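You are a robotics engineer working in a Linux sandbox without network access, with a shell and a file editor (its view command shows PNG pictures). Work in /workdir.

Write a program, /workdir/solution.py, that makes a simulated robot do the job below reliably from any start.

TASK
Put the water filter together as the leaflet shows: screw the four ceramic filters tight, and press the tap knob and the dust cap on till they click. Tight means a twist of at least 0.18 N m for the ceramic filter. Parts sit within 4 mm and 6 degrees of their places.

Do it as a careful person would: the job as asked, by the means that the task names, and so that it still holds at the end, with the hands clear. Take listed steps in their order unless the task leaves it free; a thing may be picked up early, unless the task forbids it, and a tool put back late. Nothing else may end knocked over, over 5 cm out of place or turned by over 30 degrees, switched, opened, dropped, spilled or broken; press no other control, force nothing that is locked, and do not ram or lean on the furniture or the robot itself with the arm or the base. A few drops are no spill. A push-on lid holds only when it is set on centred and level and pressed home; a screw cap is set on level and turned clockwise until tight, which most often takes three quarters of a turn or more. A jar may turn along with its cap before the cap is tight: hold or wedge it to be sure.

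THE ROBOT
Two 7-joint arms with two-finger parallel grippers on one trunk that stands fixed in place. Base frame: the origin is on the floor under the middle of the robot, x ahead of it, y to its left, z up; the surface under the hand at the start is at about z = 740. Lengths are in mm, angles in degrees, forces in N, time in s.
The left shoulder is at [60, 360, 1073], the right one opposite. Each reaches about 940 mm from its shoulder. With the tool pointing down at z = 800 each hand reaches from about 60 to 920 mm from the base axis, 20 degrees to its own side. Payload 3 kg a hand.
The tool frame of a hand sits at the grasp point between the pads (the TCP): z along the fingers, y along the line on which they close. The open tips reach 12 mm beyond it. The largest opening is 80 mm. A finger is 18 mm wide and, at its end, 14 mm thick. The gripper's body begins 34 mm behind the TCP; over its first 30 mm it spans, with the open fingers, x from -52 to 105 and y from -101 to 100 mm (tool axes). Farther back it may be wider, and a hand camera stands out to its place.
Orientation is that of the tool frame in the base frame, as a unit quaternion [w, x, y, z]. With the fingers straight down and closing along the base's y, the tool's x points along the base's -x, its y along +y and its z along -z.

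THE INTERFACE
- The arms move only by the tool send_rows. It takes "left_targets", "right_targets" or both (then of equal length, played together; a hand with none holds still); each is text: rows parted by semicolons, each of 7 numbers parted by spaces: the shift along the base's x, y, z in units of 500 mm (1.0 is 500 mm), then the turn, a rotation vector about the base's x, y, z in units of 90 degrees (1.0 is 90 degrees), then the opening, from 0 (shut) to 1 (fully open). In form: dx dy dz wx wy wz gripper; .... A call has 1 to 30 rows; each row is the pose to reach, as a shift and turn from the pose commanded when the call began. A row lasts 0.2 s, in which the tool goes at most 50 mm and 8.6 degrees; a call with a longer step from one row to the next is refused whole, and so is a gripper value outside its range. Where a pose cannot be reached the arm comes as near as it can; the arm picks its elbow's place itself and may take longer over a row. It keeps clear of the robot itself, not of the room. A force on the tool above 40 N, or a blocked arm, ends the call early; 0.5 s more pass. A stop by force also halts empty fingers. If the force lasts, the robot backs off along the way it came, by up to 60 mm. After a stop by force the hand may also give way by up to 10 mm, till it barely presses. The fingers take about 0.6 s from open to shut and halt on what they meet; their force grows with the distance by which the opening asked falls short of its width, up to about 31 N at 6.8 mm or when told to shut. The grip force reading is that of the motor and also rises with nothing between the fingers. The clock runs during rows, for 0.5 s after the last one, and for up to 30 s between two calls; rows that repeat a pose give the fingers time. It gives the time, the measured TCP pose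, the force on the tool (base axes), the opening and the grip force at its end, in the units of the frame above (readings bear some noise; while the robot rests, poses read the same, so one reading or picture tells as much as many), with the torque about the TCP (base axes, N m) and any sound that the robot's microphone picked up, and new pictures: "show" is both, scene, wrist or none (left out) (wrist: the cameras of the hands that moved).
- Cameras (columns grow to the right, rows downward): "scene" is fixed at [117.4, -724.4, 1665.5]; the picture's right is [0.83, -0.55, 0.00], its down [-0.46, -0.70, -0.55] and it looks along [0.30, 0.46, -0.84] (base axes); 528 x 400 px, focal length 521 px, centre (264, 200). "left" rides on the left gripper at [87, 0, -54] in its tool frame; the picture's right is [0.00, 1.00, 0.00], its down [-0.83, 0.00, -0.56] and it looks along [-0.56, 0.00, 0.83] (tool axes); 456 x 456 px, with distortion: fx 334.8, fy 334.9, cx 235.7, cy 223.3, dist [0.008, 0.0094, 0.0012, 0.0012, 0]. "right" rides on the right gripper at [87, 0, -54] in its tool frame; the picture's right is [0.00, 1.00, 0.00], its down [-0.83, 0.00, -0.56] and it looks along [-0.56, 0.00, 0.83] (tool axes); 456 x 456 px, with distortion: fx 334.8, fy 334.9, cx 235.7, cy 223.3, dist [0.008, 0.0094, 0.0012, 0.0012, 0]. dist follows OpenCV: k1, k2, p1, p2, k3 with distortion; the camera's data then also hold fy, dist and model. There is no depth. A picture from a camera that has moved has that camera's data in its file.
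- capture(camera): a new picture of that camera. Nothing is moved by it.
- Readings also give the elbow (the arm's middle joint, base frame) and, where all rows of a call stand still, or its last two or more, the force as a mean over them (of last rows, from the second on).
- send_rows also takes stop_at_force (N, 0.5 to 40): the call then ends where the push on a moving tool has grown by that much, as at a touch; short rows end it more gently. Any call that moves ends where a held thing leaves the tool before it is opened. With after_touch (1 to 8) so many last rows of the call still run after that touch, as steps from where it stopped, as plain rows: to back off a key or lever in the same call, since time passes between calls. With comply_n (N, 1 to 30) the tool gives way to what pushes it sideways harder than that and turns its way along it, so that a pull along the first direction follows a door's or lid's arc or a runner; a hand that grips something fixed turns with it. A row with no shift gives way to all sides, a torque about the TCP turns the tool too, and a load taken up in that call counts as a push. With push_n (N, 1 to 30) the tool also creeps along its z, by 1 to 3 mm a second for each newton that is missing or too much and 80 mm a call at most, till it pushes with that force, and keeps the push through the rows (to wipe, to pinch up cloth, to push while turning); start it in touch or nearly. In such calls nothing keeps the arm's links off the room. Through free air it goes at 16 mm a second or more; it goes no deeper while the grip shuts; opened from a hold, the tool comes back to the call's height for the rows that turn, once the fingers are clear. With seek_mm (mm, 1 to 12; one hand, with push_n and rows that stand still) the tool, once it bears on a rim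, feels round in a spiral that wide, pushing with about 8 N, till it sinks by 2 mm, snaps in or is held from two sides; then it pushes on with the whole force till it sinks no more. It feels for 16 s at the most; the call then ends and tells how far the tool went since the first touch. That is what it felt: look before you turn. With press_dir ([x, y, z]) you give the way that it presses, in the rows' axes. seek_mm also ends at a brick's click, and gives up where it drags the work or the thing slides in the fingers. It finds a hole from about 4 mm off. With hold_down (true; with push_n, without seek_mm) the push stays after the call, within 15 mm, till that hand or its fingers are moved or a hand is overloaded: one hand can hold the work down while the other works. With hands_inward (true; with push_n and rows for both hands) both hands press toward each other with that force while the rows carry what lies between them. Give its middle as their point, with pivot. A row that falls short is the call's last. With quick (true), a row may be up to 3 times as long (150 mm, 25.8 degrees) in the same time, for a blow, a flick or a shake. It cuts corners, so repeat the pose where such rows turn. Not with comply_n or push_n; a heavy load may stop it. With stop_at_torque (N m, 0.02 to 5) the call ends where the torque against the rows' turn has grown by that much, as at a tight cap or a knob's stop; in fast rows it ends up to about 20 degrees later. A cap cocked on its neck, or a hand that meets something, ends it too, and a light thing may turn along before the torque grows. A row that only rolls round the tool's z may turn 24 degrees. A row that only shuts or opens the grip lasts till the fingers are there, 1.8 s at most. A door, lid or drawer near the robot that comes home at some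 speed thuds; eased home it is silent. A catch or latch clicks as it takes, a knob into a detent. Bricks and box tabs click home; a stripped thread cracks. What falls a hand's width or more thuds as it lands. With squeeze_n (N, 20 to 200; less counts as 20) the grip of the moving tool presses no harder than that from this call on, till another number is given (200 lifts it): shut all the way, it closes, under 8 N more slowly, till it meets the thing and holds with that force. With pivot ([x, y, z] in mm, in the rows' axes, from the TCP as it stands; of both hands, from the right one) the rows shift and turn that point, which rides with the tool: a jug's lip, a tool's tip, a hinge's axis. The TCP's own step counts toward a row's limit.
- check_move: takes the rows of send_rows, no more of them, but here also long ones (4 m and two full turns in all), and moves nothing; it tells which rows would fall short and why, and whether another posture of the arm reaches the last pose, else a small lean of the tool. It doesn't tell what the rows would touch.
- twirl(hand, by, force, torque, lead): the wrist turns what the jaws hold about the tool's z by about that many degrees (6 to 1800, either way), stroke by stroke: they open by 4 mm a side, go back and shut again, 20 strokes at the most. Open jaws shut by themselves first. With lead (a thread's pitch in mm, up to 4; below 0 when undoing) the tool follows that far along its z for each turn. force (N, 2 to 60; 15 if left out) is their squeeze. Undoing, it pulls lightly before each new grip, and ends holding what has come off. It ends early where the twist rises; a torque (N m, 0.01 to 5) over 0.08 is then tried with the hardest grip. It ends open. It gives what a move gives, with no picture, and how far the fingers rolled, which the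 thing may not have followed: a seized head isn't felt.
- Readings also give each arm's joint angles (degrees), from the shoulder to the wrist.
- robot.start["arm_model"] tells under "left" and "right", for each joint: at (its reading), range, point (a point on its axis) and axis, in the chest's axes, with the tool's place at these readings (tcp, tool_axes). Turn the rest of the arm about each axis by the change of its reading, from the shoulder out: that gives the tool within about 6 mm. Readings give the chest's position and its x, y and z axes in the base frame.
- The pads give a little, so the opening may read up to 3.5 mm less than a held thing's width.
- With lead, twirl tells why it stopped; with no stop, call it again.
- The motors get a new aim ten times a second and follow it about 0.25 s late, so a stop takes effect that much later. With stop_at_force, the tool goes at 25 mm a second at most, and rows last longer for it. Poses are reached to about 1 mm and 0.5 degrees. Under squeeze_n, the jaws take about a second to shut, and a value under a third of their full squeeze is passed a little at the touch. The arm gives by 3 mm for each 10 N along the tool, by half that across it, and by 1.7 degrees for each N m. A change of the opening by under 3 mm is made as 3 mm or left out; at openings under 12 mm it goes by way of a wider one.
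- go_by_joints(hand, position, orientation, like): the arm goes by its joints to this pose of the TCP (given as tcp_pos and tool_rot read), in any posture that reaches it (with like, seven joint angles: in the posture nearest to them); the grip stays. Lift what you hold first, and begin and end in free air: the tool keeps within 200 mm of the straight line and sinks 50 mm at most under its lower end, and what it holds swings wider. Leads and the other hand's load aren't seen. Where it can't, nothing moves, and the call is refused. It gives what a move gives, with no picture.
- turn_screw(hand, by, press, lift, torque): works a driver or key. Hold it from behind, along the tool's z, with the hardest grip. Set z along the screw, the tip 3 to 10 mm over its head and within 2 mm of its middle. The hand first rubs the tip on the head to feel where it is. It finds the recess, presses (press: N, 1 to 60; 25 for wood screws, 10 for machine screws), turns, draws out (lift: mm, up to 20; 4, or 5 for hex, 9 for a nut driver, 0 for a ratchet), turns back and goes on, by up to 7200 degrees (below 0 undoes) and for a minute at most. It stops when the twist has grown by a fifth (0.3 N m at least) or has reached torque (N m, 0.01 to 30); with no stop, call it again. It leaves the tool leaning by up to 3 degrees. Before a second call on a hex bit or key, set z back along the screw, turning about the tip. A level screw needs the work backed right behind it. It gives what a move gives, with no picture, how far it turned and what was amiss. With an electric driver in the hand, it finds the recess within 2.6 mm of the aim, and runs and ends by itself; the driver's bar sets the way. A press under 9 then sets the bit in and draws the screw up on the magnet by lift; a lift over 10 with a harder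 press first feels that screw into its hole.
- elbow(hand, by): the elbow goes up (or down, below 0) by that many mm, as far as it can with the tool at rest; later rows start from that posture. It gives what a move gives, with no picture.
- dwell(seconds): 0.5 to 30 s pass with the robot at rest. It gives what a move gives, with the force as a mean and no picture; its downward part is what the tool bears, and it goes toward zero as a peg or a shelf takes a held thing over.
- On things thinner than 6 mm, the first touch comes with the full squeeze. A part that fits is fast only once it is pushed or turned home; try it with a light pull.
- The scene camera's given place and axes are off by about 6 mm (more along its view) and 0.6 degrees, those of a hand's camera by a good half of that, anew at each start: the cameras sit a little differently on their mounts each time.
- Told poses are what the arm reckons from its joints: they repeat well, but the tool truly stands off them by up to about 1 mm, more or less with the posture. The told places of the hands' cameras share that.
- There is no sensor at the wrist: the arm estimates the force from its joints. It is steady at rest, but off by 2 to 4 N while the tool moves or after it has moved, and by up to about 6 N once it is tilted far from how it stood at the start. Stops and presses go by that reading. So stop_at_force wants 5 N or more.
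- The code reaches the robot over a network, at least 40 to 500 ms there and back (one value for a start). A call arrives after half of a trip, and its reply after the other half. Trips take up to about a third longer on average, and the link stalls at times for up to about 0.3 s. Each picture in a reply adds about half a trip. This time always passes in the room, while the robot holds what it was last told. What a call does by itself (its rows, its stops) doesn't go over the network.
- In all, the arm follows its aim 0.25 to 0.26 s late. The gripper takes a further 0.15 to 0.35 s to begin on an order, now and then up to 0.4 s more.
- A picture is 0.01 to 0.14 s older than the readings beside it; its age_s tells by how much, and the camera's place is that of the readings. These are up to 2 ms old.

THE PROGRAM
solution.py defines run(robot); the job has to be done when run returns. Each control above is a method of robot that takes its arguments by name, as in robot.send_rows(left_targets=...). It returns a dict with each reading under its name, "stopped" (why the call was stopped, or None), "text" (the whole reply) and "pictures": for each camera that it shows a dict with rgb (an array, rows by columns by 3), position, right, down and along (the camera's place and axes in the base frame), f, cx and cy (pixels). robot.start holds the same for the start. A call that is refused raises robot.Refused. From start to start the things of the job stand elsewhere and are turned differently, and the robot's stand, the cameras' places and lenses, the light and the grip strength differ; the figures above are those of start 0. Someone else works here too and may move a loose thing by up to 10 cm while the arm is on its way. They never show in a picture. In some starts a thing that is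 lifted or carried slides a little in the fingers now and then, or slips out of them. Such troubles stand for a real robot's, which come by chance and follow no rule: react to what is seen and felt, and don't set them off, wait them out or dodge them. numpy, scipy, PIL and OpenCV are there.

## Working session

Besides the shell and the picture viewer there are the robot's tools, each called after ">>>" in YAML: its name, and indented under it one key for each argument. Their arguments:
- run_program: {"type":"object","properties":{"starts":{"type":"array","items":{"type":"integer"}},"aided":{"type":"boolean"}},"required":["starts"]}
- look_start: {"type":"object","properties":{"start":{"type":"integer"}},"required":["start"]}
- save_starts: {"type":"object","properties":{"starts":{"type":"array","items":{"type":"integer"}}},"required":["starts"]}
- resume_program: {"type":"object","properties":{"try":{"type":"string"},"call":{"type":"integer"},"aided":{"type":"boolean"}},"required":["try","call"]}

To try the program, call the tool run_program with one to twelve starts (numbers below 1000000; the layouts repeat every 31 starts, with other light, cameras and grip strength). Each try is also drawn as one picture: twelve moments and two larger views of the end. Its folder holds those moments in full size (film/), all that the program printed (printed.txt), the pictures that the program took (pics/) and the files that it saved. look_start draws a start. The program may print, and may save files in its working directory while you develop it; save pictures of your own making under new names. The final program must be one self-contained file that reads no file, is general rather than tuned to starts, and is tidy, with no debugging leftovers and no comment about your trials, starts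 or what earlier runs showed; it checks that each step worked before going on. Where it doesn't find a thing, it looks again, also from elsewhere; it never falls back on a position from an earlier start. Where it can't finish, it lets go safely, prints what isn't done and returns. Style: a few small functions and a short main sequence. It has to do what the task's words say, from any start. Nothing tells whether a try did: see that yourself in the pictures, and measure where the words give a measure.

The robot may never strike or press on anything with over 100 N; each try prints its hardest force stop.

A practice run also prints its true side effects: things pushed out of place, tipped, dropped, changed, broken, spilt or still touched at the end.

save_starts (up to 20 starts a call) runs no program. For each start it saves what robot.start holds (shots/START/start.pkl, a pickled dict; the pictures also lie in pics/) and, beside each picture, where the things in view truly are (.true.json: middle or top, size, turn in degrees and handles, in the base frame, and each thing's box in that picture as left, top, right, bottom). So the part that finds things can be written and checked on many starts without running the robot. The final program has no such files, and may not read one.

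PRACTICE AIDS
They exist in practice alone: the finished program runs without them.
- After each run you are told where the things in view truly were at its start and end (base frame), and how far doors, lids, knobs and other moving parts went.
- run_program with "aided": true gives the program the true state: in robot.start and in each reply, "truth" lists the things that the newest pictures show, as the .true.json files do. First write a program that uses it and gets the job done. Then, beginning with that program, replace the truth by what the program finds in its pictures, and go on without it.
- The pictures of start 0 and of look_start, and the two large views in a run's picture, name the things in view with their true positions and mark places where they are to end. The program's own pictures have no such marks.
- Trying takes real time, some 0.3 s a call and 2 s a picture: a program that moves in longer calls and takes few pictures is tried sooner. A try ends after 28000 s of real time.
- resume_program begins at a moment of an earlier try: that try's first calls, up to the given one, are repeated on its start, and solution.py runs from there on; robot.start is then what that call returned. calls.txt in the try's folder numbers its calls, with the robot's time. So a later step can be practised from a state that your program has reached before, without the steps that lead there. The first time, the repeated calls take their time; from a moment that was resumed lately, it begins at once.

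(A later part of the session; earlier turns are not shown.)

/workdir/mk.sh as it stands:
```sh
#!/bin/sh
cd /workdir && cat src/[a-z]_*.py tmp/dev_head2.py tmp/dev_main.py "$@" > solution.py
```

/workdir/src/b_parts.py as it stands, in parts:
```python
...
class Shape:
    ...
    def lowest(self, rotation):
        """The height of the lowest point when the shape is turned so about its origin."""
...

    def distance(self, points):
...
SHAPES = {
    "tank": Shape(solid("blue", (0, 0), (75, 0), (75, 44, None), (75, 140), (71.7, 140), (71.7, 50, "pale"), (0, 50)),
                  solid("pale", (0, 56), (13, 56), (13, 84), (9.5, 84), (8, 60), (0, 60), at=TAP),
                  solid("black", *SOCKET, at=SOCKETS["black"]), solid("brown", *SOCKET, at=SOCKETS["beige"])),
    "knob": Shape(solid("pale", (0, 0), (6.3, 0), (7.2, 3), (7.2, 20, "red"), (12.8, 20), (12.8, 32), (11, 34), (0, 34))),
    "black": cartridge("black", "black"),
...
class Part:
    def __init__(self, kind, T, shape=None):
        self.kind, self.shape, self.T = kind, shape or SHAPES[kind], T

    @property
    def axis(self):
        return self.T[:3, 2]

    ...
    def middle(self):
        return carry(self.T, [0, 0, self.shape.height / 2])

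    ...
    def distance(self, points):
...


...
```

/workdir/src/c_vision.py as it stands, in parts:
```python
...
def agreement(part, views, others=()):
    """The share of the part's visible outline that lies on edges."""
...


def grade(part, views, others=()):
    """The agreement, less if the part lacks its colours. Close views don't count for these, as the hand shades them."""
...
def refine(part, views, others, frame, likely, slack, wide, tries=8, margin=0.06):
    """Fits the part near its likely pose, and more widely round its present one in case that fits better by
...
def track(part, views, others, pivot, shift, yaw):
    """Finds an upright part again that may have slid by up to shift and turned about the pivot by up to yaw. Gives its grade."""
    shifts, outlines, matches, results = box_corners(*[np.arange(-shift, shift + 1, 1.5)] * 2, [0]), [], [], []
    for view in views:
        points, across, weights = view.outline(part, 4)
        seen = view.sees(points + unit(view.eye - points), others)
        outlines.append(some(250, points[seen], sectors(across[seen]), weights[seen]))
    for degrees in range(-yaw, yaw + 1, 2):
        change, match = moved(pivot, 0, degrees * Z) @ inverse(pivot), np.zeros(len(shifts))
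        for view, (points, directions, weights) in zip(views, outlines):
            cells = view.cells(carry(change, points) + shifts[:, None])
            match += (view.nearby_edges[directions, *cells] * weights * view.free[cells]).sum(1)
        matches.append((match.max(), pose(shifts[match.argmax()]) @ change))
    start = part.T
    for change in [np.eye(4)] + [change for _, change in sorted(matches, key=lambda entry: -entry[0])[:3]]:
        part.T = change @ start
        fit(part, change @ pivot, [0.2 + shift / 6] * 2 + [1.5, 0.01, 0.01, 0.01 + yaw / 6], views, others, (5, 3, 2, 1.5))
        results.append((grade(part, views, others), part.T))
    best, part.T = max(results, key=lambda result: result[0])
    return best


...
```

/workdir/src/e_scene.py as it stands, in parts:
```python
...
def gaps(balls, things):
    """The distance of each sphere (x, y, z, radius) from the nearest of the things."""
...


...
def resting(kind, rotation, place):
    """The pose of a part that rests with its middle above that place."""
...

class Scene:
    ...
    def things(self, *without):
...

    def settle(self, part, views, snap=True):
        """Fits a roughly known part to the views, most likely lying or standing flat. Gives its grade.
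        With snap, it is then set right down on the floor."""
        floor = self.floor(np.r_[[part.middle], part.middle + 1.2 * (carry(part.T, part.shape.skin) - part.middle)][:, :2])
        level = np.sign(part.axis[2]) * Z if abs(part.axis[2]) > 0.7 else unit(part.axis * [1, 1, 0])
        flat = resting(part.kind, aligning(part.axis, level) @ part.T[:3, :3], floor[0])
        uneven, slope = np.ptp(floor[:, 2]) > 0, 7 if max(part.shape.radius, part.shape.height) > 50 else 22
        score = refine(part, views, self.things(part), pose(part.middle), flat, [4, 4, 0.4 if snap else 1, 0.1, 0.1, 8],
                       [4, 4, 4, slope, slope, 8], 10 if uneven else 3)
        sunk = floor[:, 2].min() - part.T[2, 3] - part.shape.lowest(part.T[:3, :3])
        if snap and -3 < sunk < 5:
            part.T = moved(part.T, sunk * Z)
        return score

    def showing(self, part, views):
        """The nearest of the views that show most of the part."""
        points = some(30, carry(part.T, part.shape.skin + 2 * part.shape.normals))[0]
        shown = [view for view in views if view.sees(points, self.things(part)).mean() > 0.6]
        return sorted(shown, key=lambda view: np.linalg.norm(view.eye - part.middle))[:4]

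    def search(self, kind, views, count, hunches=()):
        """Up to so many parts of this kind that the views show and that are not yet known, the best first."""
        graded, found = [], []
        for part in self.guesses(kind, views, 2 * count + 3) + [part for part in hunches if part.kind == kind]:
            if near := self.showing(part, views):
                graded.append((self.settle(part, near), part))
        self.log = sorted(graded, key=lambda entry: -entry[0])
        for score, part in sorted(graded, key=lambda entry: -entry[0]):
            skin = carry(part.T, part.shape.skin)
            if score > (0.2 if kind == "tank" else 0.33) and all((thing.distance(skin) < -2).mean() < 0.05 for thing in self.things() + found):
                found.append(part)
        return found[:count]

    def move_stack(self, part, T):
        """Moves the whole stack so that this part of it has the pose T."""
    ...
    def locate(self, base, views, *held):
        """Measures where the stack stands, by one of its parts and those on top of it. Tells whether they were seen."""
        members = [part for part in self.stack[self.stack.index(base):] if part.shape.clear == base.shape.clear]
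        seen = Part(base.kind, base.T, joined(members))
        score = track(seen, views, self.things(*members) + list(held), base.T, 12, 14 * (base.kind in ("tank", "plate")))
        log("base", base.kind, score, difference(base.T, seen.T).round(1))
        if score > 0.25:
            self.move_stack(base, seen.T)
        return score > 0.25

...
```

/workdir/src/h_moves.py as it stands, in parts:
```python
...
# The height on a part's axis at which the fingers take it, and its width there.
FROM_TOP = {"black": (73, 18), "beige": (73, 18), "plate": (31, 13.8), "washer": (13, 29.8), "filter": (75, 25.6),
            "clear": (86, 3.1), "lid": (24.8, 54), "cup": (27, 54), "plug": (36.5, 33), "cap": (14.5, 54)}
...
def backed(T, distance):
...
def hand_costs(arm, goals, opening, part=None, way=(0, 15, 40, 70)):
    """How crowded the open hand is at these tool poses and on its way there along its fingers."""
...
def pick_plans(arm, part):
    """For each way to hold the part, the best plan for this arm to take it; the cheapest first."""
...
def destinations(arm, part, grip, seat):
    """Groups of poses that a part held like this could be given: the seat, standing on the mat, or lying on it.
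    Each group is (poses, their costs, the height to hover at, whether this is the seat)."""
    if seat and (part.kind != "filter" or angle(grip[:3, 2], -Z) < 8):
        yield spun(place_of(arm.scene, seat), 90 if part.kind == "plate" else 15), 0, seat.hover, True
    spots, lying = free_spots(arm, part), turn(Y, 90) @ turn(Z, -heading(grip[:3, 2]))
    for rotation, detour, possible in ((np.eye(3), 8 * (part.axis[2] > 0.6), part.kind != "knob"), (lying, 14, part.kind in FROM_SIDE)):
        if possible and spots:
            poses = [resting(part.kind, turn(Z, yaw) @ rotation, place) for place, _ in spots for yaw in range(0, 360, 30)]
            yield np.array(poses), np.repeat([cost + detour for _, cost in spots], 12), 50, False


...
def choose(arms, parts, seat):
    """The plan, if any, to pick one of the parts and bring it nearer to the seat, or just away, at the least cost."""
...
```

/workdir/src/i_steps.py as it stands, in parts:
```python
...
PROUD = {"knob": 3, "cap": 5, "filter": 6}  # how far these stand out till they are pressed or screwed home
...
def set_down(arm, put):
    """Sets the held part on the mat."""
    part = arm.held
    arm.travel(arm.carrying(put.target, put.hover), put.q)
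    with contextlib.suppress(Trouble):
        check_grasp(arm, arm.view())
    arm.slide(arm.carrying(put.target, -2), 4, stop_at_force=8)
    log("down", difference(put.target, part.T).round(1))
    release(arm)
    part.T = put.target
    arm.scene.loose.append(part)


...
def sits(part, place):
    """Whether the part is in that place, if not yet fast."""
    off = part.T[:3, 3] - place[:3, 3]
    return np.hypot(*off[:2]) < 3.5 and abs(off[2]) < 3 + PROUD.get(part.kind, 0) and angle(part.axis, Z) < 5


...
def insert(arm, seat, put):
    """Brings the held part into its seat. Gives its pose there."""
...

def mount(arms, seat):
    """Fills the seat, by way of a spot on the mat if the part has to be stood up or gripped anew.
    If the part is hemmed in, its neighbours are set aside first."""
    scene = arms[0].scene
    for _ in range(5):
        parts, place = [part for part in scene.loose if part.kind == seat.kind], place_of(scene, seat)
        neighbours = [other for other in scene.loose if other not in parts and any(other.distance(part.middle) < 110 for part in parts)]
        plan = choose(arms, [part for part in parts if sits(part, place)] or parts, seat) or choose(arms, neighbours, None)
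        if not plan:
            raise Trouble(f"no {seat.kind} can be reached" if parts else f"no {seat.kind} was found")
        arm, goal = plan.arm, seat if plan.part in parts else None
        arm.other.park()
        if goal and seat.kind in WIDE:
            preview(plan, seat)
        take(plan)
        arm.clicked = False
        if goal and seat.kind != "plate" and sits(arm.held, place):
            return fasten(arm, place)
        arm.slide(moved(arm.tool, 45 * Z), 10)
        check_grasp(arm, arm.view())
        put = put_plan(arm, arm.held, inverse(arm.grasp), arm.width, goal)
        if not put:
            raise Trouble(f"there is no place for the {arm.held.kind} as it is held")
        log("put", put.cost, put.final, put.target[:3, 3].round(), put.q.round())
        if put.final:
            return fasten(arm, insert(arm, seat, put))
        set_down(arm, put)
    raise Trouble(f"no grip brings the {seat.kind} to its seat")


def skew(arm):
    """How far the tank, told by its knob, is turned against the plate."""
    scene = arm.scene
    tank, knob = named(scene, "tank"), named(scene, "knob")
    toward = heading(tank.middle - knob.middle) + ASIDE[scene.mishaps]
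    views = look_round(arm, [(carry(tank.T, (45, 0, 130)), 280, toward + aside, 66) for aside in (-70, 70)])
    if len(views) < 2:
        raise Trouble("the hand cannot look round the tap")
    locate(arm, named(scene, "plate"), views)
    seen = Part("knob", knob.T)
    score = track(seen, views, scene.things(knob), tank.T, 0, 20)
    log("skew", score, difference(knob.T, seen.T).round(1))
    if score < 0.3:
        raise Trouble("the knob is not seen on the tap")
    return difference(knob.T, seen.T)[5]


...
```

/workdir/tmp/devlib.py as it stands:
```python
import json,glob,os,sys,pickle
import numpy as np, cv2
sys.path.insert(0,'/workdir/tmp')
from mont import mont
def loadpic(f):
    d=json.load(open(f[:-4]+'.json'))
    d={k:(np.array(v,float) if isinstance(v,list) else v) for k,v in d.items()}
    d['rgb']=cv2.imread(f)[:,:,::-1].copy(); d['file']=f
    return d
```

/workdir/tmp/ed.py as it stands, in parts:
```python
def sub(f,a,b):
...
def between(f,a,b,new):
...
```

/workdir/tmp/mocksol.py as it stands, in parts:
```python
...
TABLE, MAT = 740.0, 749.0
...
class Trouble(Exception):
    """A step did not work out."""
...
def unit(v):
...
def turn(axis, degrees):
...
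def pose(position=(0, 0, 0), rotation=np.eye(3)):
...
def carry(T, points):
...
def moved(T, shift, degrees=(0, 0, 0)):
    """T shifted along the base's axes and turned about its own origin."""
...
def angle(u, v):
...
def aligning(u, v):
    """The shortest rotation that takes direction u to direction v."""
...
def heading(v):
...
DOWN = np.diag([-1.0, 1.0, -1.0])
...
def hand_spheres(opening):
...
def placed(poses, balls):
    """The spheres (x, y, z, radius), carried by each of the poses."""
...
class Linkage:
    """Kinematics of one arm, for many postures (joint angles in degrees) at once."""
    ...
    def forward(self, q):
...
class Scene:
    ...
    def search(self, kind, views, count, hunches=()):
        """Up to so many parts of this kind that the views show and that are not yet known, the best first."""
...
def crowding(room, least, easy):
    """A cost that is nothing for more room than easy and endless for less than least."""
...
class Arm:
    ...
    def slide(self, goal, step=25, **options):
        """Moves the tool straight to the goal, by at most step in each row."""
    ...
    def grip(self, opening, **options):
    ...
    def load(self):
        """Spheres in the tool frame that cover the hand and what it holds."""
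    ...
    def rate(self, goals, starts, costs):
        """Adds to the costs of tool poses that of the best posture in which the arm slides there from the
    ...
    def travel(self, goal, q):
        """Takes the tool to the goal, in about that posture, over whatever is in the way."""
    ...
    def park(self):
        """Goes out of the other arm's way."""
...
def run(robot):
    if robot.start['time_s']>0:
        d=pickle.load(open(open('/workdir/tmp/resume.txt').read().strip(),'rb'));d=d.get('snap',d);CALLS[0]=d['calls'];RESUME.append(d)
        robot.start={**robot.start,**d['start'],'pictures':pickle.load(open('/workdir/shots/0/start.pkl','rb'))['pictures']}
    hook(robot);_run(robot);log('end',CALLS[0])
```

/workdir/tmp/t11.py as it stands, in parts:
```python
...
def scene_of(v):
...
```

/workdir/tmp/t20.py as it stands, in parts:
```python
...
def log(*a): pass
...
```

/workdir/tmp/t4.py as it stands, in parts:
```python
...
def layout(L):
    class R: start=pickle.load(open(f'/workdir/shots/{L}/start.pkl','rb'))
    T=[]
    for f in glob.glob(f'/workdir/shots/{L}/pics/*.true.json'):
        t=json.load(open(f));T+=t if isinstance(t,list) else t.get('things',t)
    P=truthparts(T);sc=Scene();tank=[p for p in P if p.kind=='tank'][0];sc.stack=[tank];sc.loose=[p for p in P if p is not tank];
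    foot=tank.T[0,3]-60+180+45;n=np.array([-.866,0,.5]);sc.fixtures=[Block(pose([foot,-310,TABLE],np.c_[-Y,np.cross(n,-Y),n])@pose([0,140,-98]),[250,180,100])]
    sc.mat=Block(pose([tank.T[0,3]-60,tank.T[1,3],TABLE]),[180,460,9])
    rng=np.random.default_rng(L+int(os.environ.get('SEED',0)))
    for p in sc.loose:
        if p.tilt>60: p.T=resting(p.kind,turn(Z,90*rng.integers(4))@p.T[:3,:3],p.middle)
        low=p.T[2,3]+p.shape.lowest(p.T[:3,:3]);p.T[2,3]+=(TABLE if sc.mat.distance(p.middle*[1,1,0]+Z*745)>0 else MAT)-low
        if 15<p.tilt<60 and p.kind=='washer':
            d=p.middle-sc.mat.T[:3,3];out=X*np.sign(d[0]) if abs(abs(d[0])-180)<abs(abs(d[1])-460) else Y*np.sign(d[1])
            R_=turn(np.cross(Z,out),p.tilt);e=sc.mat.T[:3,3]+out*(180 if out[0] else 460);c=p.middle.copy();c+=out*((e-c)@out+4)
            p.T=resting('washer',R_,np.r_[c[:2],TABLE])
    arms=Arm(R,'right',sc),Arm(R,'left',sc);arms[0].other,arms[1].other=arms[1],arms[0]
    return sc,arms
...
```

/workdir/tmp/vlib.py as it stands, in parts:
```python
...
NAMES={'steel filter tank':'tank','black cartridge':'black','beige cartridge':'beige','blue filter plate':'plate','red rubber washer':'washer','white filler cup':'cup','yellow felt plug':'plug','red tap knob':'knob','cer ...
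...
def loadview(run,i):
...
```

```bash
cd /workdir/tmp; export OMP_NUM_THREADS=1 OPENBLAS_NUM_THREADS=1; cat ed.py; python t8.py 19:filter 2>&1 | cut -c1-330; grep "plan filter\|put" /tmp/mk/19/log.txt | tail -12 | cut -c1-140;  head -1 ../runs/027_start66/log.txt | cut -c1-100; python - <<'EOF'
import pickle,glob,numpy as np
d=pickle.load(open('/workdir/runs/027_start66/state_0.pkl','rb'))
for k,T in d['loose']:
    if k in('filter','knob','black'): print(k,T[:3,3].round(),T[:3,2].round(2),np.degrees(np.arctan2(T[1,2],T[0,2])).round())
EOF
grep -h -A14 '"ceramic filter"' /workdir/shots/4/pics/000_scene.true.json | head -40 | tr -d ' \n' | cut -c1-600
```

```text
def sub(f,a,b):
    f='/workdir/'+f;s=open(f).read();assert s.count(a)==1,(f,a,s.count(a));open(f,'w').write(s.replace(a,b))
def between(f,a,b,new):
    f='/workdir/'+f;s=open(f).read();i=s.index(a);j=s.index(b,i) if b else len(s);open(f,'w').write(s[:i]+new+s[j:])
19 filter [ 559. -491.  762.] axis [-0.3  0.9 -0.2] mat [430.  -2.] tank [490.  -2.] 179
  near [('washer', -92, 25, 36)]
  hand [(-72, 1.5), (-64, 2.0), (-56, 3.6), (48, inf), (56, inf), (64, inf), (72, inf), (90, 0.5), (-116, 3.0), (64, inf), (-116, inf), (64, inf), (-116, 0.7), (64, inf)]
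   right [(90, 2.1), (90, 2.6), (72, 3.3), (90, 3.3), (72, 3.5), (72, 3.6), (64, 3.8), (64, 3.9), (64, 4.6), (56, 6.0)]
   left []
19 filter [ 344. -542.  759.] axis [-1.   0.2  0. ] mat [430.  -2.] tank [490.  -2.] 179
  near [('washer', 123, 76, 36)]
  hand [(-72, 1.5), (-64, 2.0), (-56, 3.0), (48, inf), (56, inf), (64, 2.0), (72, 1.5), (90, 0.5), (-116, 3.0), (64, 1.5), (-116, 2.5), (64, 1.0), (-116, 1.0), (64, 2.5)]
   right [(90, 4.6), (90, 5.4), (90, 5.7), (116, 6.0), (116, 7.5), (90, 8.2), (90, 9.9), (90, 10.2), (72, 11.4), (72, 11.5)]
   left []
19 filter [606. -76. 768.] axis [-0.9  0.3 -0. ] mat [430.  -2.] tank [490.  -2.] 179
  near [('washer', -121, -74, 0), ('tank', -116, 74, 0)]
  hand [(-72, inf), (-64, inf), (-56, inf), (48, inf), (56, inf), (64, inf), (72, inf), (90, inf), (-116, inf), (64, inf), (-116, inf), (64, inf), (-116, inf), (64, inf)]
   right [(64, 25.2)]
   left [(64, 19.6)]
19 filter [264.   4. 768.] axis [ 1.  -0.2  0. ] mat [430.  -2.] tank [490.  -2.] 179
  near [('cup', 73, 132, 0), ('washer', 53, 63, 0), ('washer', 52, -11, 0)]
  hand [(-72, 1.5), (-64, 2.0), (-56, 3.0), (48, inf), (56, inf), (64, inf), (72, inf), (90, 1.9), (-116, 3.0), (64, inf), (-116, 3.2), (64, inf), (-116, 0.7), (64, 3.1)]
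   right [(72, 2.8), (72, 3.0), (64, 3.1), (72, 3.2), (64, 3.2), (64, 3.3), (56, 3.5), (90, 3.8), (56, 4.1), (56, 4.3)]
   left [(72, 2.5), (72, 2.6), (64, 2.7), (72, 2.8), (64, 2.8), (64, 2.9), (90, 3.1), (56, 3.1), (56, 3.8), (90, 3.8)]
  57 plan filter [ 400. -230.  789.] 3.95 3.3 right 0.0 [ 15. -15.   6. 162.   3.  33.   4.]
  58 put 0.41 True [520. -33. 901.] [ 26.   3.  10. 115.  -1.  61.  -8.]
  72 plan filter [264.   4. 768.] 14.21 8.68 left 72.0 [  37.   15.   21.  133.   -1.   54. -133.]
  74 put 5.82 False [560. 170. 749.] [  4.  63.  10.  64.  19. 120.  25.]
  76 plan filter [560. 170. 789.] 2.28 1.28 left 0.0 [ 13.  11.   8. 130.  -3.  39. -37.]
  77 put 0.22 True [521.  27. 901.] [ 25.   4.  12. 114.  -1.  62. -40.]
  85 plan filter [ 559. -491.  762.] 17.34 2.28 right 90.0 [ 14.  16. -25. 141. -14.  19.  72.]
  87 put 14.84 False [ 555. -210.  768.] [ 12.  17.   3. 141.  -3.  22. -12.]
  91 plan filter [ 520. -230.  768.] 7.17 5.21 right 90.0 [ 11.   7.   4. 148.  -1.  26. -14.]
  91 put 1.99 False [ 520. -230.  749.] [-18.  33.   8. 129.  78.  90.  19.]
  93 plan filter [ 520. -230.  789.] 1.8 1.04 right 0.0 [ 13.   3.   3. 141.  -0.  36.   1.]
  94 put 0.36 True [461.  28. 901.] [ 34.   2.  10. 117.  -0.  61.   0.]
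   0 [('tank', 490, 19, 819), ('plate', 602, 251, 768), ('lid', 341, 310, 762), ('clear', 433, 502, 
filter [ 397. -193.  768.] [ 0.5  -0.87 -0.  ] -60.0
filter [505. -60. 768.] [ 0.14 -0.99  0.  ] -82.0
filter [245. -77. 768.] [ 0.19 -0.98 -0.  ] -79.0
filter [ 582. -311.  768.] [-0.09 -1.    0.  ] -95.0
black [ 512. -465.  760.] [ 0.01 -1.    0.  ] -90.0
knob [ 585. -150.  762.] [-0.79  0.62 -0.  ] 142.0
{"time_s":0.0,"things":[{"name":"steelfiltertank","centre":[472.0,20.0,819.0],"size":[152.0,187.0,140.0],"yaw":-90.0,"tilt":0,"foot_top_z":[749.0,889.0],"box":[246,139,292,198]},{"name":"blackcartridge","centre":[512.0,-505.0,760.0],"size":[40.0,40.0,80.0],"yaw":-180.0,"tilt":90,"foot_top_z":[736.0,783.0],"box":[363,269,387,293]},{"name":"beigecartridge","centre":[273.0,-323.0,789.0],"size":[40.0,40.0,80.0],"yaw":63.0,"tilt":0,"foot_top_z":[749.0,829.0],"box":[274,268,287,288]},{"name":"bluefilterplate","centre":[602.0,252.0,769.0],"size":[159.0,159.0,41.0],"yaw":129.0,"tilt":0,"foot_top_z":[7
```

```bash
cd /workdir/tmp; export OMP_NUM_THREADS=1; python - <<'EOF'
from vlib import *
import re
seen=set()
for r in sorted(glob.glob('/workdir/runs/0[12]*')):
    L=int(r.split('start')[1])%31
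    st=sorted(glob.glob(r+'/state_*.pkl'),key=lambda f:int(re.findall(r'state_(\d+)',f)[0]))
    if L in seen or not st: continue
    d=pickle.load(open(st[0],'rb'))
    if len(d['stack'])>1: continue
    seen.add(L);T=[]
    for f in glob.glob(f'/workdir/shots/{L}/pics/*.true.json'): T+=json.load(open(f))['things']
    out=[]
    for k,M in d['loose']:
        p=Part(k,M)
        if abs(p.axis[2])<.5:
            t=[t for t in T if np.linalg.norm(np.array(t['centre'])-p.middle)<12]
            if t: out.append((k,int(round((heading(p.axis)-t[0]['yaw']+45)%360-45)),t[0]['tilt']))
    print(L,out)
EOF
```

```text
3 [('filter', 269, 90), ('filter', 270, 90), ('filter', 270, 90), ('knob', 175, 90)]
1 [('filter', 270, 90), ('filter', 271, 90), ('filter', 270, 90), ('knob', 89, 90)]
0 [('filter', 270, 90), ('filter', 270, 90), ('filter', 270, 90), ('filter', 89, 90), ('knob', 177, 90)]
2 [('filter', 270, 90), ('filter', 269, 90), ('filter', 270, 90), ('knob', 269, 90)]
4 [('filter', 270, 90), ('filter', 270, 90), ('filter', 270, 90), ('black', 90, 90), ('knob', 86, 90)]
5 [('filter', 269, 78), ('filter', 269, 90), ('filter', 270, 90), ('knob', 269, 90)]
6 [('filter', 270, 90), ('filter', 270, 90), ('filter', 270, 90), ('filter', 270, 90), ('beige', 90, 90), ('knob', 185, 90)]
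7 [('filter', 270, 90), ('filter', 269, 90), ('knob', 180, 90)]
9 [('filter', 270, 90), ('filter', 270, 90), ('filter', 270, 90), ('plug', 90, 90), ('knob', 90, 90)]
```

```bash
cd /workdir/tmp; export OMP_NUM_THREADS=1; python - <<'EOF'
from vlib import *
import re
np.set_printoptions(suppress=True,linewidth=170,precision=0)
S=pickle.load(open('/workdir/shots/0/start.pkl','rb'))
for f in sorted(glob.glob('/workdir/runs/0[12]*/log.txt')):
    L=open(f).read().split('\n');plan=None;tank=None;prev=''
    for i,l in enumerate(L):
        m=re.search(r'plan (\w+) \[(.*?)\].* (left|right) ',l)
        if m: plan=m
        m=re.search(r"\('tank', (-?\d+), (-?\d+)",l)
        if m: tank=np.array([float(m[1]),float(m[2])])
        m=re.search(r'REFUSED (\w+) \[(.*?)\].*the (\w+) slipped',l)
        if m:
            q=np.array(eval(m[2]));p=Linkage(S,plan[3]).forward(q[None])[0][0][:3,3];a=np.array([float(x) for x in plan[2].split()])
            print(f.split('/')[-2],m[3],m[1][:4],'pick',a,'at',p,'from pick %.0f'%np.linalg.norm(p-a),'from tank %.0f'%(np.linalg.norm(p[:2]-tank) if tank is not None else -1),'|',re.sub(r'^[v\d]*\s*\d+','',L[i-1])[:40],'|',[re.sub(r'^[v\d]*\s*\d+','',x)[:34] for x in L[i+2:i+12] if 'plan' in x or 'TROUBLE' in x][:1])
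EOF
```

```text
016_start34 washer go_b pick [583. 209. 753.] at [ 604.  212. 1019.] from pick 267 from tank 191 |  TROUBLE the plate is not where it was | [' plan washer [608. 214. 753.] 13.9']
016_start34 washer go_b pick [578. 252. 753.] at [617. 253. 916.] from pick 168 from tank 234 |  put 10.38 False [660. 250. 749.] [  -2. | [' plan washer [617. 249. 753.] 13.6']
017_start34 black go_b pick [479. 150. 789.] at [ 480.  151. 1071.] from pick 282 from tank 171 |  put 0.66 True [590.  52. 798.] [ 17.  1 | [' plan black [472. 161. 789.] 1.84 ']
017_start34 black send pick [480. 148. 789.] at [483. 151. 865.] from pick 76 from tank 168 |  gripped 17.5 18 [-0.2 -0.   0.1] | [' plan black [476. 149. 789.] 2.04 ']
017_start34 black send pick [476. 149. 789.] at [475. 153. 854.] from pick 65 from tank 176 |  gripped 17.3 18 [ 0.6 -0.   0.4] | [' plan black [477. 150. 789.] 1.9 1']
017_start34 washer go_b pick [ 533. -502.  744.] at [ 641. -104.  987.] from pick 479 from tank 134 |  put 0.73 True [619. -10. 892.] [ 29.  2 | [' plan washer [ 515. -421.  753.] 2']
017_start34 filter go_b pick [625.  -9. 946.] at [ 562. -146.  901.] from pick 157 from tank 168 |  TROUBLE the plate is not where it was | [' plan filter [ 515. -266.  768.] 1']
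022_start64 washer go_b pick [ 602. -435.  753.] at [ 558.  -43. 1000.] from pick 465 from tank 46 |  put 0.48 True [561. -41. 893.] [ 21.  1 | [' plan washer [ 600. -210.  753.] 2']
022_start68 black send pick [ 299. -109.  789.] at [ 298. -110.  864.] from pick 75 from tank 263 |  gripped 17.5 18 [-0.2 -0.   0.5] | [' plan black [ 300. -110.  789.] 2.']
022_start68 filter go_b pick [520. 250. 789.] at [ 522.  244. 1038.] from pick 249 from tank 176 |  put 0.26 True [519.  40. 901.] [ 30.    | [' plan filter [541. 259. 789.] 1.55']
022_start68 filter send pick [521. 250. 789.] at [520. 254. 858.] from pick 69 from tank 186 |  gripped 25.1 25.6 [ 0.3 -0.  -0.6] | [' plan filter [520. 250. 789.] 2.0 ']
025_start40 plug send pick [519. 248. 767.] at [526. 254. 806.] from pick 40 from tank 178 |  grasp plug 0.14 [-0.  -0.  -0.5  0.  -0 | [' plan plug [519. 250. 767.] 1.86 1']
025_start40 plug send pick [600. 249. 767.] at [595. 241. 827.] from pick 61 from tank 174 |  gripped 18.6 33 [ 0.4  0.  -0.5] | []
025_start64 clear go_b pick [675. 423. 796.] at [ 620.  173. 1040.] from pick 353 from tank 186 |  put 0.3 True [590.  -9. 893.] [ 33.   7 | [' plan clear [683. 251. 798.] 1.51 ']
025_start66 plug send pick [520. 231. 767.] at [517. 234. 800.] from pick 33 from tank 217 |  grasp plug 0.06 [ 0.   0.   0.4 -0.   0 | [' plan plug [520. 231. 767.] 2.05 1']
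027_start66 filter send pick [ 578. -351.  768.] at [ 577. -347.  817.] from pick 49 from tank 377 |  gripped 35.9 37.4 [-0.1  0.  -0.2] | [' plan filter [ 418. -228.  768.] 5']
027_start68 clear go_b pick [ 499. -231.  798.] at [ 514. -119. 1108.] from pick 330 from tank 192 |  TROUBLE the plate is not where it was | [' plan clear [ 413. -168.  798.] 2.']
```

```bash
cd /workdir/tmp; python - <<'EOF'
from ed import *
sub('src/c_vision.py','''by up to yaw. Gives its grade."""''','''by up to yaw.
    Gives the agreement."""''')
sub('src/c_vision.py','results.append((grade(part, views, others), part.T))','results.append((agreement(part, views, others), part.T))')
sub('src/e_scene.py','''        if score > 0.25:
            self.move_stack(base, seen.T)
        return score > 0.25''','''        if score > 0.3:
            self.move_stack(base, seen.T)
        return score > 0.3''')
sub('src/e_scene.py','12, 14 * (base.kind in','12, 16 * (base.kind in')
sub('src/i_steps.py','tank.T, 0, 20)','tank.T, 0, 40)')
sub('src/b_parts.py','''        self.kind, self.shape, self.T = kind, shape or SHAPES[kind], T
''','''        self.kind, self.shape, self.T, self.detours = kind, shape or SHAPES[kind], T, 0
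''')
sub('src/i_steps.py','''    part.T = put.target
    arm.scene.loose''','''    part.T, part.detours = put.target, part.detours + 1
    arm.scene.loose''')
sub('src/h_moves.py','[cost + detour for _, cost in spots]','[cost + detour * (1 + part.detours) for _, cost in spots]')
sub('src/h_moves.py','"black": (73, 18), "beige": (73, 18)','"black": (76, 18), "beige": (76, 18)')
sub('src/i_steps.py','abs(off[2]) < 3 + PROUD','abs(off[2]) < 4 + PROUD')
between('src/e_scene.py','    def settle(','    def showing(','''    def leaning(self, part, rotation):
        """The pose in which a part comes to rest across the mat's edge, if on the flat it is turned so."""
        poses = []
        for axis, lean in itertools.product(self.mat.T[:3, :2].T, range(-30, 31)):
            T = resting(part.kind, turn(axis, lean) @ rotation, np.r_[part.middle[:2], TABLE])
            points = carry(T, part.shape.skin)
            over = self.mat.distance(points * [1, 1, 0] + (MAT - 1) * Z) < 0
            poses.append(moved(T, np.max(MAT - points[over, 2], initial=0) * Z))
        return min(poses, key=lambda T: carry(T, part.shape.height / 2 * Z)[2])

    def settle(self, part, views, snap=True):
        """Fits a roughly known part to the views, most likely lying or standing flat. Gives its grade.
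        With snap, it is then set right down on the floor."""
        floor = self.floor(np.r_[[part.middle], part.middle + 1.2 * (carry(part.T, part.shape.skin) - part.middle)][:, :2])
        level = np.sign(part.axis[2]) * Z if abs(part.axis[2]) > 0.7 else unit(part.axis * [1, 1, 0])
        flat = resting(part.kind, aligning(part.axis, level) @ part.T[:3, :3], floor[0])
        uneven, slope = np.ptp(floor[:, 2]) > 0, 7 if max(part.shape.radius, part.shape.height) > 50 else 22
        others, wide = self.things(part), [4, 4, 4, slope, slope, 8]
        score = refine(part, views, others, pose(part.middle), flat, [4, 4, 0.4 if snap else 1, 0.1, 0.1, 8], wide, 8 if uneven else 3)
        if uneven and score < 0.7 and floor[0, 2] <= MAT:
            tilted = Part(part.kind, self.leaning(part, flat[:3, :3]))
            second = refine(tilted, views, others, pose(tilted.middle), tilted.T, [3, 3, 1.5, 2, 2, 8], wide, 3)
            score, part.T = (second, tilted.T) if second > score + 0.04 else (score, part.T)
        sunk = floor[:, 2].min() - part.T[2, 3] - part.shape.lowest(part.T[:3, :3])
        if snap and -3 < sunk < 5:
            part.T = moved(part.T, sunk * Z)
        return score

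    def has_room(self, part, found):
        """Whether the part overlaps neither the known things nor those just found."""
        skin = carry(part.T, part.shape.skin)
        return (all((thing.distance(skin) < -2).mean() < 0.05 for thing in self.things() + found)
                and all(np.linalg.norm(other.middle - part.middle) > 6 for other in self.loose + self.stack + found if other.kind == part.kind))

''')
sub('src/e_scene.py','''            skin = carry(part.T, part.shape.skin)
            if score > (0.2 if kind == "tank" else 0.33) and all((thing.distance(skin) < -2).mean() < 0.05 for thing in self.things() + found):
''','''            if score > (0.2 if kind == "tank" else 0.33) and self.has_room(part, found):
''')
sub('src/e_scene.py','''        self.log = sorted(graded, key=lambda entry: -entry[0])
''','')
open('/workdir/src/h_moves.py','a').write('''

def blockers(arms, parts, seat):
    """The loose parts that are in the way of the best grip on one of these."""
    scene = arms[0].scene
    loose, scene.loose = scene.loose, parts
    plan, scene.loose = choose(arms, parts, seat), loose
    if not plan:
        return []
    balls = placed(np.array([backed(plan.part.T @ plan.grip, distance) for distance in (0, 30, 70)]), hand_spheres(plan.opening))
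    return [part for part in loose if part is not plan.part and gaps(balls, [part]).min() < 5]


def shoves(arm, part):
    """Ways to push the part into the open with the shut fingers, a lying one only lengthwise: the tool's poses
    at the start and at the end, and the costs."""
    scene, skin, ways = arm.scene, carry(part.T, part.shape.skin), []
    hands = [turn(Z, yaw) @ turn(Y, slant) @ DOWN for yaw in range(0, 360, 30) for slant in (0, -15, 15, 30)]
    for yaw in range(0, 360, 30) if abs(part.axis[2]) > 0.6 else heading(part.axis) + np.array([0, 180]):
        ahead = turn(Z, yaw) @ X
        behind = part.middle + ahead * (((skin - part.middle) @ ahead).min() - 22)
        tip = np.r_[behind[:2], skin[:, 2].min() + min(np.ptp(skin[:, 2]) / 2 + 2, 16)]
        starts = np.array([backed(pose(tip, hand), 9) for hand in hands])
        path = np.insert(skin + np.outer([30, 60, 90, 120], ahead)[:, None], 3, 0, axis=2)
        room, astray = gaps(path, scene.stack + scene.fixtures).min(1), scene.mat.distance(part.middle + 120 * ahead - 20 * Z)
        costs = hand_costs(arm, starts, 0, part) + crowding(room.min(), -3, 5) + crowding(room[-1], 5, 60) + max(astray, 0) / 3
        scene.loose.remove(part)
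        costs += np.max([hand_costs(arm, pose(distance * ahead) @ starts, 0, way=(0,)) for distance in range(20, 130, 20)], axis=0)
        scene.loose.append(part)
        ways.append((starts, pose(125 * ahead) @ starts, costs))
    return map(np.concatenate, zip(*ways))
''')
sub('src/i_steps.py','def mount(arms, seat):','''def shove(arms, parts):
    """Pushes one of the parts into the open."""
    for part, arm in sorted(itertools.product(parts, arms), key=lambda pair: -pair[1].sign * pair[0].middle[1]):
        starts, ends, costs = shoves(arm, part)
        costs, postures = arm.rate(ends, backed(starts, 70), costs)
        if np.isfinite(costs[best := costs.argmin()]):
            log("shove", part.kind, part.middle.round(), costs[best], arm.side, starts[best][:3, 3].round(), ends[best][:3, 3].round())
            arm.other.park()
            arm.grip(0)
            arm.travel(backed(starts[best], 70), postures[best])
            for goal in (starts[best], ends[best]):
                arm.slide(goal, 5, stop_at_force=12)
            return


def mount(arms, seat):''')
sub('src/i_steps.py','''    If the part is hemmed in, its neighbours are set aside first."""''','''    If the part is hemmed in, its neighbours are set aside first, or it is pushed into the open."""''')
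between('src/i_steps.py','        neighbours = [other','        arm, goal = plan.arm','''        if not parts:
            raise Trouble(f"no {seat.kind} was found")
        plan = choose(arms, [part for part in parts if sits(part, place)] or parts, seat) or choose(arms, blockers(arms, parts, seat), None)
        if not plan:
            shove(arms, parts)
            raise Trouble(f"the {seat.kind} could not be gripped where it was")
''')
sub('src/i_steps.py','arm, goal = plan.arm, seat if plan.part in parts else None','arm, goal = plan.arm, seat if plan.part.kind == seat.kind else None')
sub('tmp/t4.py',"if p.tilt>60: p.T=","if p.tilt>60 and (p.kind=='knob' or 'SEED' in os.environ): p.T=")
EOF
export OMP_NUM_THREADS=1 OPENBLAS_NUM_THREADS=1; cat > t21.py <<'EOF'
from t11 import *
for run,idx,kind in (('027_start67',[23],'plate'),('027_start67',[23,24],'plate'),('022_start67',range(20),'plate'),('022_start64',range(20),'cup')):
    V=[loadview(run,i) for i in idx]
    for v in V: v.camera.pads,v.camera.tilt=[(w.camera.pads,w.camera.tilt) for w in V if w.d['side']==v.d['side']][-1]
    d=pickle.load(open(f'/workdir/runs/{run}/state_%d.pkl'%min(int(f.split('_')[-1][:-4]) for f in glob.glob(f'/workdir/runs/{run}/state_*')),'rb'));V[0].d['snap']=d
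    s=scene_of(V[0]);p=[p for p in s.loose if p.kind==kind][0];m=p.middle.copy();t0=time.time()
    sc=s.settle(p,s.showing(p,V) if len(V)>2 else V,snap=len(V)>2)
    t=[t for v in V for t in v.d['truth'] or [] if NAMES[t['name']]==kind][0]
    print(run,kind,m,'->',p.middle,round(angle(p.axis,Z),1),round(sc,2),'truth',t['centre'],t['tilt'],round(time.time()-t0,1))
EOF
python t21.py
cat > t22.py <<'EOF'
from t4 import *
import vlib;vlib.log=log
for L in map(int,sys.argv[1:]):
    sc,arms=layout(L);sc.loose=[p for p in sc.loose if p.kind in('filter','clear','lid','cup','plug','cap')];out=[]
    for p in [p for p in sc.loose if p.kind=='filter']:
        a=max(arms,key=lambda a:a.sign*p.middle[1]);pl=pick_plans(a,p) or pick_plans(a.other,p)
        out.append(round(float(pl[0].cost),1) if pl else None)
        if not pl or pl[0].cost>12:
            s,e,c=shoves(a,p);c,q=a.rate(e,backed(s,70),c);out.append(('shove',p.middle.round(),round(float(c.min()),1),e[c.argmin()][:3,3].round()))
    print(L,out,flush=True)
EOF
python t22.py $(seq 0 30)
```

```text
027_start67 plate [628.4 207.5 760.5] -> [628.3 207.6 768.3] 6.0 0.68 truth [628.0, 207.0, 768.0] 6 1.0
027_start67 plate [628.4 207.5 760.5] -> [628.1 207.8 768.6] 6.0 0.66 truth [628.0, 207.0, 768.0] 6 2.1
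022_start67 plate [628.4 207.5 760.5] -> [629. 208. 768.] 6.1 0.54 truth [628.0, 207.0, 768.0] 6 2.9
022_start64 cup [480.9 461.3 759.6] -> [482.5 457.8 761.4] 27.5 0.75 truth [482.0, 458.0, 760.0] 27 0.8
0 [2.5, 1.6, 3.1, 6.1]
1 [3.1, 3.4, 3.8]
2 [1.8, 2.2, 2.6]
3 [2.1, 1.9, 5.5]
4 [3.0, 2.7, 3.0]
5 [2.5, 6.5, 2.1]
6 [5.7, 1.6, 5.4, 4.8]
7 [3.3, 8.6, 2.1]
8 [2.5, 2.8, 6.6]
9 [1.9, 2.2, 2.5]
10 [1.8, 2.5, 9.2]
11 [3.1, 2.5, 5.6]
12 [2.2, 5.8, 2.6]
13 [2.0, 1.5, 2.4]
14 [1.7, 6.5, 9.5]
15 [1.4, 2.3, 6.7]
16 [1.7, 1.4, 3.5]
17 [2.5, 11.7, 2.4]
18 [3.1, 1.5, None, ('shove', array([ 671., -128.,  759.]), inf, array([ 621., -167.,  765.]))]
19 [1.8, 3.8, None, ('shove', array([606., -76., 768.]), inf, array([627., -17., 774.])), 2.1]
20 [5.4, 2.2, 6.5]
21 [4.5, 4.0, 2.2]
22 [3.3, 1.7, 2.3, 9.4]
23 [1.9, 1.4, 3.3]
24 [2.1, 2.9, 2.5, 3.1]
25 [1.4, 1.8, 3.0]
26 [2.4, 3.2, 1.9]
27 [1.3, 2.3, 2.8]
28 [4.7, 2.5, 6.6]
29 [1.7, 1.8, 16.6, ('shove', array([548., -93., 768.]), inf, array([611., -91., 774.]))]
30 [3.8, 1.2, 1.9]
```

```bash
cd /workdir/tmp; export OMP_NUM_THREADS=1; python - <<'EOF'
import cv2,numpy as np
ims=[cv2.resize(cv2.imread(f'/workdir/shots/{L}/pics/000_scene.png')[60:330,170:470],None,fx=1.6,fy=1.6,interpolation=cv2.INTER_CUBIC) for L in (18,19,29)]
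cv2.imwrite('a.png',np.hstack(ims))
EOF
cat > t23.py <<'EOF'
from t4 import *
import vlib;vlib.log=log
for L,xy in ((18,(671,-128)),(19,(606,-76)),(29,(548,-93))):
    sc,arms=layout(L);sc.loose=[p for p in sc.loose if p.kind in('filter','clear','lid','cup','plug','cap')]
    part=min(sc.loose,key=lambda p:np.linalg.norm(p.middle[:2]-xy));arm=arms[0];scene=sc
    print(L,part.middle,part.axis,'tank',sc.stack[0].T[:3,3],heading(sc.stack[0].T[:,0]),'leaf',sc.fixtures[0].distance(part.middle))
    skin=carry(part.T, part.shape.skin)
    hands = [turn(Z, yaw) @ turn(Y, slant) @ DOWN for yaw in range(0, 360, 30) for slant in (0, -15, 15, 30)]
    for yaw in heading(part.axis) + np.array([0, 180]):
        ahead = turn(Z, yaw) @ X
        behind = part.middle + ahead * (((skin - part.middle) @ ahead).min() - 22)
        tip = np.r_[behind[:2], skin[:, 2].min() + min(np.ptp(skin[:, 2]) / 2 + 2, 16)]
        starts = np.array([backed(pose(tip, hand), 9) for hand in hands])
        path = np.insert(skin + np.outer([30, 60, 90, 120], ahead)[:, None], 3, 0, axis=2)
        room, astray = gaps(path, scene.stack + scene.fixtures).min(1), scene.mat.distance(part.middle + 120 * ahead - 20 * Z)
        a=hand_costs(arm, starts, 0, part);scene.loose.remove(part)
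        b= np.max([hand_costs(arm, pose(distance * ahead) @ starts, 0, way=(0,)) for distance in range(20, 130, 20)], axis=0)
        scene.loose.append(part);print('  ',round(yaw),tip,room,astray,a.min(),b.min(),(a+b).min())
EOF
python t23.py
```

```text
18 [ 671.  -128.   758.9] [-0.8 -0.6  0. ] tank [472.   -4.2 749. ] 166.00000000000003 leaf -22.012048798434506
   -142 [719.9 -89.8 756. ] [-40.7 -20.2   0.3  20.7] -7.899999999999977 inf inf inf
   38 [ 622.1 -166.2  756. ] [-59.  -55.7 -46.  -27.5] 173.58111522297673 0.0 inf inf
19 [606.  -76.  767.7] [ 0.3  0.9 -0. ] tank [490.5  -2.3 749. ] 179.0 leaf 54.70976819844219
   70 [ 584.7 -134.5  765. ] [28.8 28.8 35.1 52. ] 36.545082533843356 0.08304498269896193 inf inf
   250 [627.3 -17.6 765. ] [40.3 49.2 58.1 66.9] -1.314837702907198 0.007706239362020629 inf inf
29 [548.  -93.  767.9] [1. 0. 0.] tank [589.5  20.  749. ] -180.0 leaf 194.7512625334874
   2 [486.  -95.2 765. ] [18. 18. 18. 25.] -1.1000000000000227 0.0 inf inf
   182 [610.  -90.8 765. ] [31. 45. 64. 86.] -1.1000000000000227 5.314878892733564 inf inf
```

View /workdir/tmp/a.png

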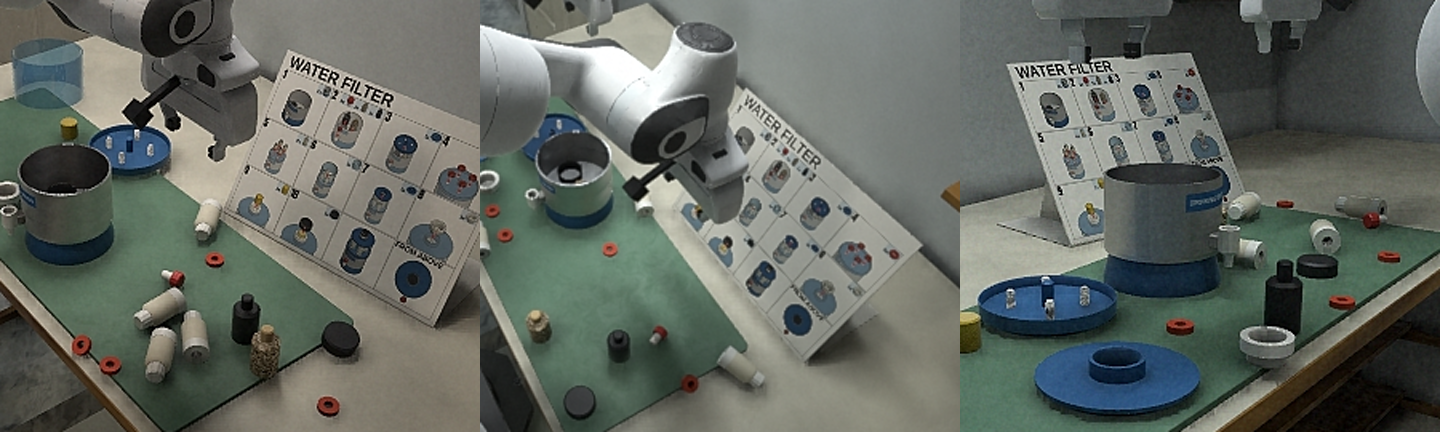

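```bash
cd /workdir/tmp; export OMP_NUM_THREADS=1; cat >> t23.py <<'EOF'
scene.loose.remove(part)
for d in (0,20,60,100):
    print(d,hand_costs(arm, pose(d * ahead) @ starts, 0, way=(0,))[::4])
print([(p.kind,p.middle.round()) for p in scene.loose])
EOF
python t23.py | tail -6
```

```text
   182 [610.  -90.8 765. ] [31. 45. 64. 86.] -1.1000000000000227 5.314878892733564 inf inf
0 [inf inf inf inf inf inf inf inf inf inf inf inf]
20 [inf inf inf inf inf inf inf inf inf inf inf inf]
60 [inf inf inf inf inf inf inf inf inf inf inf inf]
100 [inf 1.  1.3 1.1 inf inf inf inf inf inf inf inf]
[('filter', array([ 668., -329.,  768.])), ('filter', array([ 490., -252.,  768.])), ('plug', array([620., 337., 766.])), ('cup', array([355., 177., 762.])), ('lid', array([442., 310., 762.])), ('clear', array([601., 496., 789.]))]
```

```bash
cd /workdir/tmp; export OMP_NUM_THREADS=1; sed -i 's/for slant in (0, -15, 15, 30)\]/for slant in range(-45, 46, 15)]/' ../src/h_moves.py t23.py; sed -i 's/for yaw in range(0, 360, 30) for slant/for yaw in range(0, 360, 15) for slant/' ../src/h_moves.py t23.py;  python t23.py | head -9; python t22.py 19 29; SEED=0 python t22.py 4 19
```

```text
18 [ 671.  -128.   758.9] [-0.8 -0.6  0. ] tank [472.   -4.2 749. ] 166.00000000000003 leaf -22.012048798434506
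   -142 [719.9 -89.8 756. ] [-40.7 -20.2   0.3  20.7] -7.899999999999977 inf inf inf
   38 [ 622.1 -166.2  756. ] [-59.  -55.7 -46.  -27.5] 173.58111522297673 0.0 inf inf
19 [606.  -76.  767.7] [ 0.3  0.9 -0. ] tank [490.5  -2.3 749. ] 179.0 leaf 54.70976819844219
   70 [ 584.7 -134.5  765. ] [28.8 28.8 35.1 52. ] 36.545082533843356 0.0 inf inf
   250 [627.3 -17.6 765. ] [40.3 49.2 58.1 66.9] -1.314837702907198 0.007706239362020629 inf inf
29 [548.  -93.  767.9] [1. 0. 0.] tank [589.5  20.  749. ] -180.0 leaf 194.7512625334874
   2 [486.  -95.2 765. ] [18. 18. 18. 25.] -1.1000000000000227 0.0 2.6747527512320666 5.363940743249197
   182 [610.  -90.8 765. ] [31. 45. 64. 86.] -1.1000000000000227 2.6747527512320666 2.6747527512320666 5.349505502464133
19 [1.8, 3.8, None, ('shove', array([606., -76., 768.]), inf, array([621., -17., 771.])), 2.1]
29 [1.7, 1.8, 16.6, ('shove', array([548., -93., 768.]), 7.1, array([ 486., -100.,  773.]))]
4 [3.3, 2.7, None, ('shove', array([ 511., -101.,  768.]), 2.9, array([ 450., -112.,  774.]))]
19 [2.1, 4.6, 25.2, ('shove', array([606., -76., 768.]), inf, array([541., -55., 771.])), 2.5]
```

```bash
cd /workdir/tmp; python - <<'EOF'
from ed import *
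between('src/h_moves.py','def shoves(',None,'''def shoves(arm, part):
    """Ways to push the part into the open with the shut fingers, a lying one only lengthwise: the tool's poses
    at the start and at the end, and the costs."""
    scene, skin, ways = arm.scene, carry(part.T, part.shape.skin), []
    hands = [turn(Z, yaw) @ turn(Y, slant) @ DOWN for yaw in range(0, 360, 15) for slant in range(-45, 46, 15)]
    for yaw in range(0, 360, 45) if abs(part.axis[2]) > 0.6 else heading(part.axis) + np.array([0, 180]):
        ahead = turn(Z, yaw) @ X
        behind = part.middle + ahead * (((skin - part.middle) @ ahead).min() - 22)
        tip = np.r_[behind[:2], skin[:, 2].min() + min(np.ptp(skin[:, 2]) / 2 + 2, 16)]
        starts = np.array([backed(pose(tip, hand), 9) for hand in hands])
        costs = hand_costs(arm, starts, 0, part)
        scene.loose.remove(part)
        for distance in range(25, 126, 25):
            ends, room = pose(distance * ahead) @ starts, gaps(np.insert(skin + distance * ahead, 3, 0, axis=1), scene.stack + scene.fixtures).min()
            costs = np.maximum(costs, hand_costs(arm, ends, 0, way=(0,)) + crowding(room, -3, 5))
            astray = max(scene.mat.distance(part.middle + distance * ahead - 20 * Z), 0)
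            ways.append((starts, ends, costs + crowding(room, 5, 60) + astray / 3 + 1500 / distance))
        scene.loose.append(part)
    return map(np.concatenate, zip(*ways))
''')
EOF
export OMP_NUM_THREADS=1; python t22.py 19 29; cd ..; ./mk.sh
```

```text
19 [1.8, 3.8, None, ('shove', array([606., -76., 768.]), 33.8, array([610., -64., 774.])), 2.1]
29 [1.7, 1.8, 16.6, ('shove', array([548., -93., 768.]), 17.9, array([ 486., -100.,  773.]))]
```

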